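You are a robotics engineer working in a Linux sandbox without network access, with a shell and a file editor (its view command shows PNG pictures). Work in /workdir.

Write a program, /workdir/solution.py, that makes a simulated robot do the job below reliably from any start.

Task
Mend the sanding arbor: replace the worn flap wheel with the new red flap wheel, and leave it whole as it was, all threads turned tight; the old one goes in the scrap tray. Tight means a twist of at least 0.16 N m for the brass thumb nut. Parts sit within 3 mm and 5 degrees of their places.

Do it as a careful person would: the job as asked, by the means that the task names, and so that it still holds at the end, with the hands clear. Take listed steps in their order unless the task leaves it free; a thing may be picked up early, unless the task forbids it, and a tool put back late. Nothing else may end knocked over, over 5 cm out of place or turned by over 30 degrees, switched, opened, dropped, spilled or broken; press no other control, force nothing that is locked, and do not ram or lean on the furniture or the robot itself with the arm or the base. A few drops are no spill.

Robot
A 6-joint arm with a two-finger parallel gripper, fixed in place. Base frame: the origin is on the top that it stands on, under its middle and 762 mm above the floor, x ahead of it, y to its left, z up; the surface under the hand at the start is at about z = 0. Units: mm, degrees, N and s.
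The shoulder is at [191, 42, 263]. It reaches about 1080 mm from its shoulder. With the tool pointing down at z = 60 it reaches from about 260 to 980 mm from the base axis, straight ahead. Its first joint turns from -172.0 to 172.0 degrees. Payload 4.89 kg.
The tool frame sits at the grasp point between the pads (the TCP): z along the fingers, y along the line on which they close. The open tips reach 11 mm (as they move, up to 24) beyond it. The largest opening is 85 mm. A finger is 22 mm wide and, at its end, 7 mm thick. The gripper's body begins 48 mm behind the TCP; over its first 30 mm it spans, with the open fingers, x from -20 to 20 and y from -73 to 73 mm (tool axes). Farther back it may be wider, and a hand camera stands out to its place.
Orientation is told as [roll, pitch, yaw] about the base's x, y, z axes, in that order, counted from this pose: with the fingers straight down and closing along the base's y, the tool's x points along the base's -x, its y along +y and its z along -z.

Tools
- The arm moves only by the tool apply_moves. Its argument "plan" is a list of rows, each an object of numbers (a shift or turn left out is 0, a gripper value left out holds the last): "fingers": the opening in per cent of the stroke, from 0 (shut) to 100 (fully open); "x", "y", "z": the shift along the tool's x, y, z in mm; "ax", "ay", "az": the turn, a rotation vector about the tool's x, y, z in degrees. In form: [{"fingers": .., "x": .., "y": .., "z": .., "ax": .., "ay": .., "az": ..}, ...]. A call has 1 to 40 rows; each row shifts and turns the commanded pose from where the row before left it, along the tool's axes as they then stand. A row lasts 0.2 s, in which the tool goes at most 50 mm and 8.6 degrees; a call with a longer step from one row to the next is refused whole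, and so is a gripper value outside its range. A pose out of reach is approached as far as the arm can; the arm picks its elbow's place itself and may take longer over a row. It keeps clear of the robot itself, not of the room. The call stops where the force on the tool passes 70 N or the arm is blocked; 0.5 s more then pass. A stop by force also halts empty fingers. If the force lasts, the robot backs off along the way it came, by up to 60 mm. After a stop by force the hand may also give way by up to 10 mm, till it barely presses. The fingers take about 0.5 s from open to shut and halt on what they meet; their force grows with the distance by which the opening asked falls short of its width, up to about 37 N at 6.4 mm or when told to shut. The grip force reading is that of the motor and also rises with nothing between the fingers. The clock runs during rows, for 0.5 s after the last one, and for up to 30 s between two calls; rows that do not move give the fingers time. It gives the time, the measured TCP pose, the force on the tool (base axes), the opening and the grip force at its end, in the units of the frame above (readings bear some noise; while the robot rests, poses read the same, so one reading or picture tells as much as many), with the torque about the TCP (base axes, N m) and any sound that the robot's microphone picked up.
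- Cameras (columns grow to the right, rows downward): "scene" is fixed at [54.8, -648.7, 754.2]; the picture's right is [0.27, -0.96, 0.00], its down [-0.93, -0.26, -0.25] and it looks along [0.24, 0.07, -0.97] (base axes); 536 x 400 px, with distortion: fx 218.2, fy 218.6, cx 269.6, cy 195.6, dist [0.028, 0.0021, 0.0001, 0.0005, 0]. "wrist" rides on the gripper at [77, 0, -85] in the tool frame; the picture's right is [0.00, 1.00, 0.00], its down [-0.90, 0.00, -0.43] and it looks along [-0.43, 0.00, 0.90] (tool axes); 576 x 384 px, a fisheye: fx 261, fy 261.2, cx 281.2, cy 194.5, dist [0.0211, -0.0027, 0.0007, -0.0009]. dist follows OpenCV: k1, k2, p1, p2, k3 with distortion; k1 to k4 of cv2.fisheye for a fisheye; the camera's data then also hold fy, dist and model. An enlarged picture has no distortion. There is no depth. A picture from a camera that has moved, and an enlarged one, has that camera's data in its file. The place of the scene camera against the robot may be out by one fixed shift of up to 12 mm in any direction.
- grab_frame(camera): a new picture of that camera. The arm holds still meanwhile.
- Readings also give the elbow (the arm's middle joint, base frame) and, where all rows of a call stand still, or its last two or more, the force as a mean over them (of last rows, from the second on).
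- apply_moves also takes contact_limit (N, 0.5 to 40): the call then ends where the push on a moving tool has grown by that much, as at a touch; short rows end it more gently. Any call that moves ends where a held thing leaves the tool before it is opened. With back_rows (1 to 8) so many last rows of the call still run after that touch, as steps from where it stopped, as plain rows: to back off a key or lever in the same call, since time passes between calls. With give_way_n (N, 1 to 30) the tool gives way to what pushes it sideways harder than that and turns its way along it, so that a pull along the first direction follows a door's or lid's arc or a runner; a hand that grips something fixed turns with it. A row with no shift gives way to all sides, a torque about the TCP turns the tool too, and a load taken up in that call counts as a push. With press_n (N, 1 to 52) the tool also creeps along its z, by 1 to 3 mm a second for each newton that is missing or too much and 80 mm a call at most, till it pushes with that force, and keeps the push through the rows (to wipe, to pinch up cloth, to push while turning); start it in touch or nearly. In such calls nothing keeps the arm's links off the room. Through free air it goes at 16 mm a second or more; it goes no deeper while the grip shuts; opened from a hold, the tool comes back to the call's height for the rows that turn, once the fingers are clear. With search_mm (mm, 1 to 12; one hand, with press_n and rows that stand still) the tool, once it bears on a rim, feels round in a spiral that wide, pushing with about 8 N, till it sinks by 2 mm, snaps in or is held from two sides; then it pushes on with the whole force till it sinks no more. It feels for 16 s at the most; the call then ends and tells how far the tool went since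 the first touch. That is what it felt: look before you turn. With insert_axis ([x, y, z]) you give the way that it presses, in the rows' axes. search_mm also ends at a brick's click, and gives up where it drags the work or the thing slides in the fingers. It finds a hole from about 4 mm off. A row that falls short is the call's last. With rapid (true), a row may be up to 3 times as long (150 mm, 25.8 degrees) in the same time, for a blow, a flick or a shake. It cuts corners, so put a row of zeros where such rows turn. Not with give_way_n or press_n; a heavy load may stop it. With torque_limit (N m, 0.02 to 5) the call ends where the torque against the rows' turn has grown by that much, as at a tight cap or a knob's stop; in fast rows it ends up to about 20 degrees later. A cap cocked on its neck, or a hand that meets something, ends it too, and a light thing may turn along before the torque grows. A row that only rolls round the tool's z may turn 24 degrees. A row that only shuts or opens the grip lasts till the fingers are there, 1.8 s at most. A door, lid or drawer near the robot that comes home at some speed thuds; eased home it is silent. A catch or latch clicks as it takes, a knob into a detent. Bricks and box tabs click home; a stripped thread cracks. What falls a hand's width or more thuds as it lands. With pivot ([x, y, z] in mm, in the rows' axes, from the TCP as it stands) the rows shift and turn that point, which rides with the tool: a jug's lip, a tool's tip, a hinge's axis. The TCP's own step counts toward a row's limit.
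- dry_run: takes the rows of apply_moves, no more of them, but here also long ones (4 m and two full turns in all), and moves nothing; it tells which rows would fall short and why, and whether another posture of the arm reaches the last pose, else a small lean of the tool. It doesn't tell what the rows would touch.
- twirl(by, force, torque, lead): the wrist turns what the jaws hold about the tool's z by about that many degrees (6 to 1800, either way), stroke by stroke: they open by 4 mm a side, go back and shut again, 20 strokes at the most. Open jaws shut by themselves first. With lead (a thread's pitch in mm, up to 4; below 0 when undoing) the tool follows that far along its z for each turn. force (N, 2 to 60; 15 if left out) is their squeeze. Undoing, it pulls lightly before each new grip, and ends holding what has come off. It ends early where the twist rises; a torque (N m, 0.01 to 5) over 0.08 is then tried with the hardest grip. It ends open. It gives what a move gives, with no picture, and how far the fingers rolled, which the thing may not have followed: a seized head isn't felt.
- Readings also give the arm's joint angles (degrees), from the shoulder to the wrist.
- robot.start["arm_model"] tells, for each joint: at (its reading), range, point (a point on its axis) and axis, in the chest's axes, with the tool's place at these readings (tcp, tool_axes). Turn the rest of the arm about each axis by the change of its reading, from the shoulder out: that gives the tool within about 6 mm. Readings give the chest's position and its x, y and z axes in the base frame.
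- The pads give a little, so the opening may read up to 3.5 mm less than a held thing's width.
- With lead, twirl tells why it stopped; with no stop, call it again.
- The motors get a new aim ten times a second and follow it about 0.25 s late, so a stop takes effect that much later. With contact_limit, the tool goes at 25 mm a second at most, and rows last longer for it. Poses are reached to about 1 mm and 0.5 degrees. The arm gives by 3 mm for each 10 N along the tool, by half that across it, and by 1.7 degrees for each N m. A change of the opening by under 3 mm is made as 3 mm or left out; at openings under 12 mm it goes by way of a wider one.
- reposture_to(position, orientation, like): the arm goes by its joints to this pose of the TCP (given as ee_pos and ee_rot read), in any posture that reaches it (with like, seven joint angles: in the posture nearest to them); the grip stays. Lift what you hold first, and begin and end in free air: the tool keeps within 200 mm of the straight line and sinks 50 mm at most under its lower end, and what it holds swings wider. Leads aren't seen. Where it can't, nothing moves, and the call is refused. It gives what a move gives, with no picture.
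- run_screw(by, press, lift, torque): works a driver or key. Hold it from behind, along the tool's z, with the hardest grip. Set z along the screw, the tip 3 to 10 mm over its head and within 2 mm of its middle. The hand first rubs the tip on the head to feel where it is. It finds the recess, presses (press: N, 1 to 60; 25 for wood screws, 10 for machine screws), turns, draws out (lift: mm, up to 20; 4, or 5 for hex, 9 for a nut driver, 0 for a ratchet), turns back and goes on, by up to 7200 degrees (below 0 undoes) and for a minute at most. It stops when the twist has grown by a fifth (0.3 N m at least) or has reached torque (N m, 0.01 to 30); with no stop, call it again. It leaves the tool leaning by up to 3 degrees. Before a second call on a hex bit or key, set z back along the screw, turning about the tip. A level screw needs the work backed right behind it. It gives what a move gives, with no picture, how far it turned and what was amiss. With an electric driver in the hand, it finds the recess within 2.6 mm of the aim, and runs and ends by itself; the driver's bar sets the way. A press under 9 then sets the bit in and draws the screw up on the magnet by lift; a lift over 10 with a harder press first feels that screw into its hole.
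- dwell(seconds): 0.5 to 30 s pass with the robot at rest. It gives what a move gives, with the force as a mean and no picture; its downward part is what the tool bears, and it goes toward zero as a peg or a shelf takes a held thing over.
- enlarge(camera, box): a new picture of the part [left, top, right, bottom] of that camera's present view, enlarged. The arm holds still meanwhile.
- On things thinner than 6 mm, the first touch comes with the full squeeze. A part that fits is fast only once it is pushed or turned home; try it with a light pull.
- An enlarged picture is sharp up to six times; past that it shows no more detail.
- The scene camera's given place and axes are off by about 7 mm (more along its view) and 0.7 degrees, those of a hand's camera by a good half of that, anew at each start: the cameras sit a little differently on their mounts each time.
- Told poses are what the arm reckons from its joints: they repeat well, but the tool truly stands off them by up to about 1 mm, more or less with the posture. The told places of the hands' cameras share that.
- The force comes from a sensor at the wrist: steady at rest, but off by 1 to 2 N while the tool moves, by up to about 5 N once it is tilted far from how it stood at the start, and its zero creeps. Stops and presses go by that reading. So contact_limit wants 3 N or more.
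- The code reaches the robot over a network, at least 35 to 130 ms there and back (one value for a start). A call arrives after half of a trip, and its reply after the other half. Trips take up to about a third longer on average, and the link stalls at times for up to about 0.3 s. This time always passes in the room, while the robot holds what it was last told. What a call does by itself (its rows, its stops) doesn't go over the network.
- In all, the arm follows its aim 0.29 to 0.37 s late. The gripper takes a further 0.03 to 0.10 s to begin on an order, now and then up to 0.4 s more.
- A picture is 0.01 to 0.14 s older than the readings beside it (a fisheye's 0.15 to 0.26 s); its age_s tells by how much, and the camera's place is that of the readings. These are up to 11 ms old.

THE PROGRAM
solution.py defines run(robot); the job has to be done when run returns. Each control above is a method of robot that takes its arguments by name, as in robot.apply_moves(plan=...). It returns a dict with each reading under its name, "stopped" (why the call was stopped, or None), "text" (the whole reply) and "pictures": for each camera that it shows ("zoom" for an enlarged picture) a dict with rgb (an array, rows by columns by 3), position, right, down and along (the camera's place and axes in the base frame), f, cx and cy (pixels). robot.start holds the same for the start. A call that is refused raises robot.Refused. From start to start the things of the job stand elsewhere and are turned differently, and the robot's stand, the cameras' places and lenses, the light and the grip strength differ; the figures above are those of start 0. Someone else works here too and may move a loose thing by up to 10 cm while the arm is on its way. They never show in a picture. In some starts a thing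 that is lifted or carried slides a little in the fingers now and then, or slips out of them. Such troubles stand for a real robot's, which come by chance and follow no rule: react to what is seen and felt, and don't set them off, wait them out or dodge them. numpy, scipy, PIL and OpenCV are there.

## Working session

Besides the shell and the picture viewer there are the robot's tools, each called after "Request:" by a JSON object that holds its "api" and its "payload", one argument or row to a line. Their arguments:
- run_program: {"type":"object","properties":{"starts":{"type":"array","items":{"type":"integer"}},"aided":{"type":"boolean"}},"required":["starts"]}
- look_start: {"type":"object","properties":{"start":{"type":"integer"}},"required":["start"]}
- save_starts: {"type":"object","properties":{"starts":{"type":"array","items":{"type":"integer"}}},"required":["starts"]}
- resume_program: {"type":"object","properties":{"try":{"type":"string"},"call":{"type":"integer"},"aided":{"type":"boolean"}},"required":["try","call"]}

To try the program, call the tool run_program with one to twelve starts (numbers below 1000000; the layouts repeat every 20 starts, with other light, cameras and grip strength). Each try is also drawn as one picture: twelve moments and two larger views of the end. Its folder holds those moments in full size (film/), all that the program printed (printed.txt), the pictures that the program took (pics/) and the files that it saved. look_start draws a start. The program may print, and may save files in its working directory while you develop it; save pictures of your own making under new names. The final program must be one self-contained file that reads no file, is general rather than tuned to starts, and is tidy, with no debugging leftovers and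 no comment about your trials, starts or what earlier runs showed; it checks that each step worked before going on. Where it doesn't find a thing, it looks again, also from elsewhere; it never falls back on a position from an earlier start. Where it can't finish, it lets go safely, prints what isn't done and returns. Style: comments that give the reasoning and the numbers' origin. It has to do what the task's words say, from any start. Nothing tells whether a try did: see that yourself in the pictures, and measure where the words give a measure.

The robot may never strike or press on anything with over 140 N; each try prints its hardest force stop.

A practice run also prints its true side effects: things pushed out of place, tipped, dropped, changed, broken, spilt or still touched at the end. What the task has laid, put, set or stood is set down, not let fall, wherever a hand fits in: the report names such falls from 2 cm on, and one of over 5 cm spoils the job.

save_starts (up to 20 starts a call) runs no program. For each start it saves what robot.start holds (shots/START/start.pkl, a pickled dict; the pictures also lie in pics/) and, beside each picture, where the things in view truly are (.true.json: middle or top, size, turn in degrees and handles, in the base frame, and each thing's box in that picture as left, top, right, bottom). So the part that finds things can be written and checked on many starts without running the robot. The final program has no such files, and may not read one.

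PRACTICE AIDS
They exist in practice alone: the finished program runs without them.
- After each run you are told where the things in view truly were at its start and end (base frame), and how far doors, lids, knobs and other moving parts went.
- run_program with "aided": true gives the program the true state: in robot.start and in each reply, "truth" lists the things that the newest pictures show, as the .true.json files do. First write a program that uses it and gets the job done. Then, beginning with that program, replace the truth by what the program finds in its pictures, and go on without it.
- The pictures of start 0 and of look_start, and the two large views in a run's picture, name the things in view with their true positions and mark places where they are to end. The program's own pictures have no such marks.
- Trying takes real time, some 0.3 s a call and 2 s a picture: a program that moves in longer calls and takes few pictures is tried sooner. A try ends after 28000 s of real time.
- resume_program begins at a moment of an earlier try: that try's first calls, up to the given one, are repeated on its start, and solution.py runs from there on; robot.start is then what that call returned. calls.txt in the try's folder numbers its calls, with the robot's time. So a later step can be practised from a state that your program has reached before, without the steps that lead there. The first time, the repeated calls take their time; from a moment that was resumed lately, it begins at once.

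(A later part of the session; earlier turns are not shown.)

```bash
cd /workdir && cat dev/p2_arm.py && cat dev/hook.py && cat dev/build.sh && cat dev/h_unf.py; cat /tmp/t2.py
```

```text
# ---------------------------------------------------------------- the arm

class Setback(Exception):
    """A step went wrong in a way that looking again may mend."""


class GiveUp(Exception):
    """The job can't be finished."""


class Arm:
    """Moves given as goals in the base frame, and pictures aimed at points."""

    def __init__(self, robot):
        self.robot, self.model = robot, robot.start["arm_model"]
        self.chest = np.array(robot.start["chest position"])
        self.mount, self.laden = np.zeros(6), False
        self.note(robot.start)
        self.aim = self.axes
        self.lens = robot.start["pictures"]["wrist"]
        camera = View(self.lens)
        self.eye, self.eye_axes = (camera.eye - self.tcp) @ self.axes, self.axes.T @ camera.axes

    def note(self, reply):
        self.tcp, self.joints = np.array(reply["ee_pos"], float), np.array(reply["joint angles"], float)
        self.axes = Rotation.from_euler("xyz", reply["ee_rot"], degrees=True).as_matrix() @ hand_down(0)
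        self.opening, self.moment = reply["gripper_width"], reply["moment"][2]
        self.stopped = reply["stopped"] or ""
        # The thinnest grip, on the flange's hub, is 22 mm.
        if self.laden and (self.opening < 15 or "left the tool" in self.stopped):
            self.laden = False
            raise Setback("the part slipped out of the fingers")
        return reply

    def chain(self, joints):
        """The joints' points and axes, and the tool's place and axes, at these joint angles."""
        rotation, shift, points, axes = np.eye(3), self.chest, [], []
        for point, axis, change in zip(self.model["point"], self.model["axis"], np.subtract(joints, self.model["at"])):
            points.append(rotation @ point + shift)
            axes.append(rotation @ axis)
            rotation = rotation @ cv2.Rodrigues(np.multiply(axis, np.radians(change)))[0]
            shift = points[-1] - rotation @ point
        tool_axes = rotation @ np.transpose(self.model["tool_axes"])
        return np.array(points), np.array(axes), rotation @ self.model["tcp"] + shift, tool_axes

    def posture(self, tcp, axes):
        """Joint angles for a pose, by Newton steps from the present ones; None if the joints' ranges don't allow it."""
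        joints = self.joints.copy()
        joints[6] -= wrap(yaw_of(axes) - yaw_of(self.axes))
        for _ in range(30):
            points, lines, at, turned = self.chain(joints)
            miss = np.r_[tcp - at, 300 * Rotation.from_matrix(axes @ turned.T).as_rotvec()]
            if np.linalg.norm(miss) < 1:
                joints[6] = wrap(joints[6])
                low, high = np.transpose(self.model["range"])
                margin = np.array([3, 3, -1, 3, 3, 3, 2])
                # The elbow stays well bent: the model is good to 6 mm, and a stretched arm can't be steered.
                bent = joints[3] > low[3] + 16
                return joints if bent and np.all((joints > low + margin) & (joints < high - margin)) else None
            step = np.linalg.lstsq(np.c_[np.cross(lines, at - points), 300 * lines].T, miss, rcond=None)[0]
            joints += np.degrees(step) * min(1, 0.4 / np.abs(step).max())
        return None

    def nearest(self, goal, axes):
        """The goal, drawn in toward the robot as far as the arm's reach demands."""
        inward = -unit(at_height(goal, 0))
        for pull in range(0, 300, 8):
            if self.posture(goal + pull * inward, axes) is not None:
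                return goal + pull * inward
        raise Setback("the hand can't get there")

    def rows(self, plan, **options):
        """Run rows. True if they ended at a touch; any other early end is a setback."""
        for first in range(0, len(plan), 40):
            self.note(self.robot.apply_moves(plan=plan[first:first + 40], **options))
            if self.stopped and not options:
                raise Setback(self.stopped)
            if self.stopped:
                return True
        return False

    @staticmethod
    def line(way, start, end, roll, step, sweep):
        """Rows for a straight shift, during which the axes go from start to end by this roll about the vertical."""
        rest = Rotation.from_matrix((turn(UP, roll) @ start).T @ end).as_rotvec(degrees=True)
        count = int(max(np.linalg.norm(way) / step, (abs(roll) + np.linalg.norm(rest)) / sweep)) + 1
        plan, before = [], start
        for share in np.arange(1, count + 1) / count:
            after = turn(UP, roll * share) @ start @ Rotation.from_rotvec(rest * share, degrees=True).as_matrix()
            row = np.r_[way @ before / count, Rotation.from_matrix(before.T @ after).as_rotvec(degrees=True)]
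            plan.append(dict(zip(("x", "y", "z", "ax", "ay", "az"), map(float, row))))
            before = after
        return plan

    def route(self, goal, axes, over, step, sweep=8):
        """Rows to a pose: straight, or with over, across to that height above it and then down."""
        # A pitched hand that swung round would leave the arm's reach, so it goes across upright.
        turns = [hand_down(yaw_of(axes))] * pitched(axes) + [axes]
        stops = [(self.nearest(at_height(goal, over), aim), aim) for aim in turns if goal[2] < over - 3]
        plan, here, turned, joints = [], self.tcp, self.axes, self.joints
        for there, aim in stops + [(goal, axes)]:
            roll, after = wrap(yaw_of(aim) - yaw_of(turned)), self.posture(there, aim)
            if after is not None:
                # Roll the way round that the last joint allows.
                if not pitched(aim) and not pitched(turned):
                    roll += 360 * round((joints[6] + after[0] - joints[0] - roll - after[6]) / 360)
                joints = after
            # The arm follows 0.3 s late: a row at rest keeps it from cutting the corner.
            plan += self.line(there - here, turned, aim, roll, step, sweep) + [{}]
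            here, turned = there, aim
        return plan

    def can(self, goal, axes, over=0):
        """Whether the robot itself finds a way clear; its own mast isn't in the arm's model."""
        try:
            plan = [row for row in self.route(goal, axes, over, 150, 25) if row]
            return "fall short" not in self.robot.dry_run(plan=plan)["text"]
        except Setback:
            return False

    def move(self, goal, axes=None, step=45, opening=None, over=0, **options):
        """Go to a pose. True if the move ended at a touch."""
        axes = self.aim if axes is None else axes
        plan = self.route(goal, axes, over, step)
        if opening is not None:
            plan[0]["fingers"] = min(100.0, float(opening) / 0.85)
        # Two rows at rest at the end make the force a mean, and the next picture isn't stale.
        self.aim, touched = axes, self.rows(plan + [{}], **options)
        # The arm gives by 3 mm for each 10 N, so a press may leave it up to 10 mm short.
        if not touched and (np.linalg.norm(goal - self.tcp) > 12 or np.linalg.norm(axes - self.axes) > 0.15):
            self.aim = self.axes
            raise Setback("the hand didn't get to its goal")
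        return touched

    def settle(self, goal, axes=None):
        """A move with corrections, for a pose is reached only to 1 mm and the bores have 0.4 mm of play."""
        for _ in range(3):
            self.move(goal, axes)
            if gap(goal, self.tcp) < 0.6:
                break

    def rise(self, z):
        """Straight up, as far as the robot's own body allows."""
        if self.tcp[2] < z - 3:
            self.rows(self.route(self.nearest(at_height(self.tcp, z), self.axes), self.axes, 0, 45) + [{}])

    def withdraw(self, z):
        """Rise to a height and end upright there."""
        self.rise(z)
        if pitched(self.axes) or self.tcp[2] < z - 8:
            axes = hand_down(yaw_of(self.axes))
            self.move(self.nearest(at_height(self.tcp, max(self.tcp[2], z)), axes), axes)

    def shut(self):
        self.rows([{"fingers": 0}, {}, {}])

    def open(self, opening):
        self.laden = False
        self.rows([{"fingers": min(100.0, float(opening) / 0.85)}, {}, {}])

    def twirl(self, by, **options):
        """Turn the nut; returns how far the fingers rolled. The hand may end with another yaw."""
        self.laden = False
        reply = self.note(self.robot.twirl(by=float(by), **options))
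        self.laden = self.opening < 35
        self.aim = hand_down(yaw_of(self.axes))
        return abs(reply.get("fingers rolled", 0))

    def look(self, point=None, radius=0):
        """The hand camera's whole picture, or an enlargement of radius mm round a point."""
        if point is None:
            picture = self.robot.grab_frame(camera="wrist")["pictures"]["wrist"]
        else:
            now = dict(zip(("right", "down", "along"), (self.axes @ self.eye_axes).T))
            whole = View({**self.lens, **now, "position": self.tcp + self.axes @ self.eye}, self.mount)
            # A box of 96 px is enlarged six times, beyond which there is no more detail.
            half = int(np.clip(radius * whole.px_per_mm(point), 48, 150))
            u, v = np.clip(whole.project(point), half, np.array(whole.rgb.shape[1::-1]) - half).astype(int).tolist()
            box = [u - half, v - half, u + half, v + half]
            picture = self.robot.enlarge(camera="wrist", box=box)["pictures"]["zoom"]
        return View(picture, self.mount, (self.tcp, self.axes, self.opening))

    def unfold(self, toward):
        """An arm that reaches backward over its shoulder can't stretch far: swing it round to face a point.

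        It goes by upright, drawn-in postures 40 degrees apart, which keep the hand high above the bench.
        """
        if self.joints[1] > -50:
            return
        self.move(self.tcp + 120 * UP)
        first, last = self.joints[0], np.degrees(np.arctan2(toward[1], toward[0]))
        for count, base in enumerate(np.linspace(first, last, int(abs(last - first) / 40) + 2)[1:]):
            like = [float(q) for q in (base, *((-28, 0, 112, 84) if count else (-15, 0, 90, 75)), 90, base)]
            self.note(self.robot.reposture_to(position=self.chain(like)[2].tolist(), orientation=[0, 0, 0], like=like))
        self.aim = hand_down(0)


# ================================================================ development hook
import pickle as _pk, sys as _sys, time as _time, traceback as _tb
_LOG = open('log.txt', 'w'); _REC = []; _S = dict(n=0, truth=[], t=0)
def _log(*a): print(*a, file=_LOG, flush=True)
def _f(v, k=1): return '[' + ' '.join(f'{x:.{k}f}' for x in v) + ']'
def _who(d=2):
    f = _sys._getframe(d); out = []
    while f and len(out) < 2:
        n = f.f_code.co_name
        if n not in ('rows', 'move', 'look', 'note', 'call', 'wrapped', '<lambda>', 'travel', 'rise', 'settle'): out.append(n)
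        f = f.f_back
    return '<'.join(out)
def _true(name):
    for t in _S['truth']:
        if t['name'] == name and 'centre' in t: return f"TRUE {t['centre']} y{t['yaw']} t{t['tilt']}".replace('.0', '').replace(',', '')
    return ''
class _Spy:
    def __init__(s, r):
        s._r = r; s.Refused = r.Refused; s.start = {k: v for k, v in r.start.items() if k != 'truth'}
    def __getattr__(s, name):
        def call(**kw):
            if 'before' in _S: _S['before'](s, name, kw)
            r = getattr(s._r, name)(**kw); _S['n'] += 1
            if r.get('truth'): _S['truth'] = r['truth']
            for p in r.get('pictures', {}).values(): p['n'] = _S['n']; p['truth'] = r.get('truth')
            if 'ee_pos' in r:
                _S['t'] = r['t']
                o = ' '.join(f'{k}={v}' for k, v in kw.items() if k not in ('plan', 'position', 'like'))
                _log(_S['n'], r['t'], name[:5], _who(), _f(r['ee_pos']), _f(r['ee_rot']), 'F', _f(r.get('mean force', r['ft_force'])), 'Mz', r['moment'][2], 'w', r['gripper_width'], o,
                     r.get('fingers rolled', ''), r.get('the tool went since the first touch', ''), (r['stopped'] or '').split(';')[0][:90], r.get('sound', ''))
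                lean = [l for l in r['text'].splitlines() if 'leant' in l or 'hardest press' in l or 'stops so far' in l]
                if lean and lean != _S.get('lean'): _S['lean'] = lean; print('LEAN', _S['n'], _who(), lean)
            return r
        return call
def _pack(v):
    cv2.imwrite('v%03d.png' % v.data.get('n', 0), v.rgb[..., ::-1])
    return dict({k: x for k, x in v.data.items() if k != 'rgb'}, hand=v.hand, mount=_S['job'].arm.mount)
def _wrap_fit(name):
    fn = globals()[name]
    def wrapped(shape, views, guess, *a):
        t0 = _time.process_time(); p = fn(shape, views, guess, *a)
        if _who() .startswith('calibrate'): return p
        vs = views if isinstance(views, list) else [views]
        _log('    FIT', _who(), shape.name, [v.data.get('n') for v in vs], 'mid', _f(shape.middle(p)), 'axis', _f(np.degrees(p.axis[:2])), 't%.1f' % p.tilt, 'score %.2f' % p.score, _true(shape.name), '%.1fs' % (_time.process_time() - t0))
        g = guess[0] if isinstance(guess, list) else guess
        _REC.append(dict(who=_who(), part=shape.name, views=[_pack(v) for v in vs], guess=(g.foot, g.axis) if isinstance(g, Pose) else g, fit=(p.foot, p.axis, p.score)))
        _pk.dump(_REC, open('fits.pkl', 'wb'))
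        return p
    globals()[name] = wrapped
_wrap_fit('find_level'); _wrap_fit('find_any')
_cal = calibrate
def calibrate(*a):
    m, p, miss = _cal(*a); _log('    CAL', _f(m, 2), _f(p.foot), '%.2f miss %.2f' % (p.score, miss), _true(NUT.name)); return m, p, miss
_init = Job.__init__
def _job_init(s, robot): _init(s, robot); _S['job'] = s
Job.__init__ = _job_init
_print = print
def print(*a, **k):
    _print(*a, **k)
    if 'file' not in k: _print('PRINT', *a, file=_LOG, flush=True)
_run = run
def run(robot):
    try: _run(_Spy(robot))
    except Exception:
        _log(_tb.format_exc()); _print('CRASH', _tb.format_exc().splitlines()[-1])
#!/bin/bash
# build.sh final | dev [extra hook files]
cd /workdir
cat dev/p0_head.py dev/p1_vision.py dev/p2_arm.py dev/p3_bench.py dev/p4_job.py > dev/core.py
if [ "$1" = final ]; then cp dev/core.py solution.py; else shift; cat dev/core.py dev/hook.py "$@" > solution.py; fi
python -m py_compile solution.py && wc -l solution.py

def run(robot):
    arm = Arm(robot)
    middle, heading = next(likely_mats(list(robot.start["pictures"].values())))
    arm.move(arm.tcp + 120 * UP)
    first, last = arm.joints[0], np.degrees(np.arctan2(middle[1], middle[0]))
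    _print('first', first, 'last %.0f' % last, arm.joints, arm.tcp)
    def go(base, sh, el):
        like = [float(q) for q in (base, sh, 0, el, sh + el, 90, base)]
        p = arm.chain(like)[2]
        try:
            t0 = _S.get('t', 0)
            r = arm.note(robot.reposture_to(position=p.tolist(), orientation=[0, 0, 0], like=like))
            _print('ok', '%.0f' % base, sh, el, _f(p, 0), _f(arm.joints, 0), 't', r['t'], r['stopped'])
            return True
        except robot.Refused as e:
            _print('NO', '%.0f' % base, sh, el, _f(p, 0), str(e)[:60])
            return False
    bases = np.linspace(first, last, int(abs(last - first) / 40) + 2)[1:]
    for i, b in enumerate(bases):
        if i == 0:
            go(b, -15, 90); continue
        for db, sh, el in ((0, -28, 112), (0, -28, 112), (0, -35, 115), (0, -35, 125), (0, -25, 100), (10, -28, 112), (-10, -28, 112), (20, -28, 112)):
            if go(b + db, sh, el): break
import pickle, sys, numpy as np, glob, os
sys.path.insert(0,'dev')
from core import *
class R: pass
np.set_printoptions(suppress=True, linewidth=200)
for n in (216, 16, 62, 100, 103, 107, 109, 112, 223, 230, 276, 0, 1, 18, 118):
    s=pickle.load(open(f'shots/{n}/start.pkl','rb')); print(n, s['joint angles'][0], s['pictures']['scene']['position'], s['elbow'])
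r=R(); r.start=pickle.load(open('shots/216/start.pkl','rb')); r.start.setdefault('stopped',None)
a=Arm(r)
def dev(q0,q1):
    q0,q1=np.array(q0,float),np.array(q1,float)
    P=np.array([a.chain(q0+(q1-q0)*t)[2] for t in np.linspace(0,1,21)])
    d=unit(P[-1]-P[0]); v=P-P[0]; off=np.linalg.norm(v-np.outer(v@d,d),axis=1)
    return off.max().round(0), (P[:,2].min()-min(P[0,2],P[-1,2])).round(0)
q0=[77.6,-74.4,0,62.1,-12.3,90,77.5]; q1=[41.5,-15,0,90,75,90,41.5]
print('first step', dev(q0,q1))
print('second', dev(q1,[5,-28,0,112,84,90,5]))
for t in np.linspace(0,1,6):
    q=np.array(q0)+(np.array(q1)-q0)*t; pts,_,tcp,_=a.chain(q); print(q.round(0), pts[[1,3,4,5]].round(0).tolist(), tcp.round(0))
q=[27.4,-62.8,0,87.9,45.4,112.5,100.2]; pts,_,tcp,_=a.chain(q); print('blocked', pts[[1,3,4,5]].round(0).tolist(), tcp.round(0))
```

```bash
cd /workdir && cat dev/p0_head.py dev/p3_bench.py
```

```text
"""Mend the sanding arbor: nut, flange and worn wheel come off; red wheel, flange and nut go on.

Every part is moved by the same loop: find it with the hand camera, stop if it already is where it belongs,
else pick it up and deliver it. A part that was moved, slid or dropped is thus simply found and fetched again.
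Units are mm, degrees and N; heights count from the bench top.
"""


# ---------------------------------------------------------------- the parts and the bench

class Part(Shape):
    """A part of the arbor.

    hue is its colour less the mat's, seat the height of its lower face when mounted. A grip is the height on the
    part where the pads bear, the width there, and how far the finger tips go past that height.
    """

    def __init__(self, name, solids, rims, hue, seat, grip, tilted_grip=None, flaps=0, either_way=False):
        super().__init__(solids, rims, flaps)
        self.name, self.hue, self.seat, self.either_way = name, np.array(hue), seat, either_way
        self.grip, self.tilted_grip = grip, tilted_grip or grip

    def grip_at(self, pose):
        return self.tilted_grip if pose.tilt > 12 else self.grip

    def upright_pitch(self, axis):
        """The hand's pitch that stands the part upright, given its axis in the tool's axes."""
        pitch = np.degrees(np.arctan2(axis[0], -axis[2]))
        return (pitch + 75) % 180 - 75 if self.either_way else pitch

    def off_upright(self, pose):
        return min(pose.tilt, 180 - pose.tilt) if self.either_way else pose.tilt


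# The sizes are those of the parts themselves; most rims come in pairs, being the two edges of a 0.7 mm chamfer.
WHEEL = dict(solids=[(29, 1.5, 28.5), (13.7, 0, 30)], flaps=8.4, seat=74, grip=(15, 58, 5),
             rims=[(13.7, 30), (5.1, 30), (4.4, 29.3), (26.5, 28.5), (13.7, 0), (5.1, 0), (4.4, 0.7), (26.5, 1.5)])
WORN = Part("worn flap wheel", hue=(0.21, 0.06), either_way=True, **WHEEL)
RED = Part("red flap wheel", hue=(1.06, -0.15), **WHEEL)
FLANGE = Part("clamping flange", hue=(0.23, 0.03), seat=104, grip=(8.7, 22, 3.4), tilted_grip=(2, 36, 7),
              solids=[(17.9, 0, 4), (11, 4, 13)],
              rims=[(17.9, 0.6), (17.9, 3.3), (17.2, 4), (10.9, 12.3), (10.2, 13), (5, 13), (4.4, 12.2),
                    (17.2, 0), (5, 0), (4.4, 0.8)])
NUT = Part("brass thumb nut", hue=(0.45, -0.82), seat=117.6, grip=(9.5, 29.5, 7.3),
           solids=[(14.6, 4, 15), (9, 0, 4)],
           rims=[(14.6, 14.2), (14, 15), (14.6, 4.7), (4.9, 15), (4.2, 14.2), (4.9, 0), (4.2, 0.8), (8.3, 0), (9, 0.8),
                 (9.1, 3.3), (13.9, 4)])
SPINDLE = Part("spindle", hue=(0.23, 0.03), seat=74, grip=None,
               solids=[(17.9, -4, 0), (3.6, 0, 33), (4, 33, 51)], rims=[(17.6, 0), (4, 33), (4, 50), (3, 51)])
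TRAY_HUE = np.array([0.83, -0.59])
MAT_TOP, TRAY_FLOOR, TRAY_RIM, HOLDER_TOP, SPINDLE_TIP = 12, 16, 47, 57, 125
HOLDER_HALF, TRAY_HALF = np.array([42, 52]), 70
PITCH = 1.25
# Travel height of the TCP: a held wheel hangs 30 mm below it and has to pass over the spindle.
CLEAR = 175


def likely_mats(pictures):
    """Places and headings where a green patch like the 620 x 300 mm mat lies within reach, best first."""
    charts = [Chart(View(picture), MAT_TOP * UP, 1300, 10) for picture in pictures]
    green, points = sum(chart.green().astype(np.float32) for chart in charts), charts[0].points
    offsets = np.stack(np.meshgrid(*[np.arange(-420, 421, 10)] * 2, [0]), -1)[:, :, 0]
    headings, scores = np.arange(0, 180, 15), []
    for heading in headings:
        beyond = (np.abs(offsets @ turn(UP, heading))[..., :2] - [150, 310]).max(-1)
        template = (beyond < 0) - 0.5 * ((beyond > 20) & (beyond < 80))
        scores.append(cv2.filter2D(green, -1, template.astype(np.float32)))
    reach = np.hypot(points[..., 0], points[..., 1])
    best = np.max(scores, 0) * (reach > 300) * (reach < 1000)
    least = max(100, 0.6 * best.max())
    for _ in range(3):
        cell = np.unravel_index(best.argmax(), best.shape)
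        if best[cell] > least:
            yield points[cell], headings[np.argmax(scores, 0)[cell]]
        best[np.linalg.norm(points - points[cell], axis=-1) < 300] = 0


def box_distance(points, half):
    """Signed distance, seen from above, to an upright box round the origin."""
    beyond = np.abs(points[..., :2]) - half
    return np.linalg.norm(np.maximum(beyond, 0), axis=-1) + np.minimum(beyond.max(-1), 0)


@functools.cache
def hand_points(opening):
    """Points on the hand's outside in tool axes: the fingers, which thicken toward the knuckles, camera and wrist."""
    points = [(x * min(11 + 0.15 * back, 20), side * (opening / 2 + out), tip_reach(opening) - back)
              for back in (0, 10, 25, 45, 70, 95) for out in (0, min(7 + 0.55 * max(back - 10, 0), 38))
              for x in (-1, 0, 1) for side in (-1, 1)]
    # Nothing but the part may stand between the finger tips, either.
    points += [(0, y, tip_reach(opening)) for y in np.arange(-opening / 2, opening / 2, 6)]
    for a in np.radians(np.arange(0, 360, 30)):
        points += [(r * np.cos(a), r * np.sin(a), z) for r, z in ((40, -85), (45, -130), (60, -190), (60, -300))]
        points += [(77 + r * np.cos(a), r * np.sin(a), z) for r, z in ((18, -58), (32, -85), (25, -115))]
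    return np.array(points)


class Bench:
    """The mat and what stands on it. The mat's axes: x toward the back, where the leaflet leans, y along it."""

    def __init__(self, middle, heading, half=(150, 310)):
        # The robot works from the front.
        self.yaw = heading if middle @ turn(UP, heading)[:, 0] > 0 else heading + 180
        self.middle, self.axes, self.half = at_height(middle, 0), turn(UP, self.yaw), np.array(half)
        self.hue = self.tray = self.arbor = None

    def local(self, points, origin=None):
        return (points - at_height(self.middle if origin is None else origin, 0)) @ self.axes

    def place(self, x, y, z):
        return self.middle + self.axes @ [x, y, z]

    def on_mat(self, points, margin=0):
        return box_distance(self.local(points), self.half) < -margin

    def in_tray(self, points, margin=0):
        return box_distance(self.local(points, self.tray), TRAY_HALF) < -margin

    def floor(self, points):
        """Height of what a thing would rest on."""
        on_holder = box_distance(self.local(points, self.arbor), HOLDER_HALF - 2) < 0
        return np.select([on_holder, self.in_tray(points), self.on_mat(points)], [HOLDER_TOP, TRAY_FLOOR, MAT_TOP], 0)

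    def near(self, points):
        """On or round the mat, but short of the leaflet, which pictures the same parts."""
        return self.on_mat(points, -300) & (self.local(points)[..., 0] < self.half[0] + 30)

    def coloured(self, chart, hue, within):
        return self.near(chart.points) & (np.linalg.norm(chart.hue - self.hue - hue, axis=-1) < within)

    def clutter(self, view, centre, half, own=None):
        """Points of the mat that something covers, aside from the tray, the holder and the hull of the points own."""
        chart = Chart(view, at_height(centre, MAT_TOP + 12), half, 2)
        covered = ~self.coloured(chart, 0, 0.17) & self.on_mat(chart.points, 12) & ~self.in_tray(chart.points, -12)
        covered &= box_distance(self.local(chart.points, self.arbor), HOLDER_HALF) > 0
        if own is not None:
            sides = ConvexHull(view.project(own)).equations
            beyond = (view.project(chart.points) @ sides[:, :2].T + sides[:, 2]).max(-1)
            covered &= beyond > 5 * view.px_per_mm(centre)
        return np.vstack(chart.blobs(covered, 30) + [np.empty((0, 3))])

    def clearance(self, points, clutter, stack_top):
        """The least distance from these points to anything that stands on the bench; clutter is a tree of points."""
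        local, from_arbor = self.local(points), self.local(points, self.arbor)
        radial = np.hypot(from_arbor[:, 0], from_arbor[:, 1])
        uprights = [(box_distance(from_arbor, HOLDER_HALF), HOLDER_TOP), (radial - 30, stack_top),
                    (radial - 16, SPINDLE_TIP + 8),
                    (np.abs(box_distance(self.local(points, self.tray), TRAY_HALF)) - 4, TRAY_RIM),
                    # The leaflet, 287 mm high, leans back on the wall; drill bits stand beyond the mat's end.
                    (self.half[0] + 15 + 0.4 * np.minimum(points[:, 2], 287) - local[:, 0], 1000),
                    (np.maximum(self.half[1] + 90 - np.abs(local[:, 1]), 40 - local[:, 0]), 125)]
        if clutter:
            uprights.append((clutter.query(points[:, :2])[0] - 2, MAT_TOP + 32))
        return min(np.maximum(beside, points[:, 2] - top).min() for beside, top in uprights)
```

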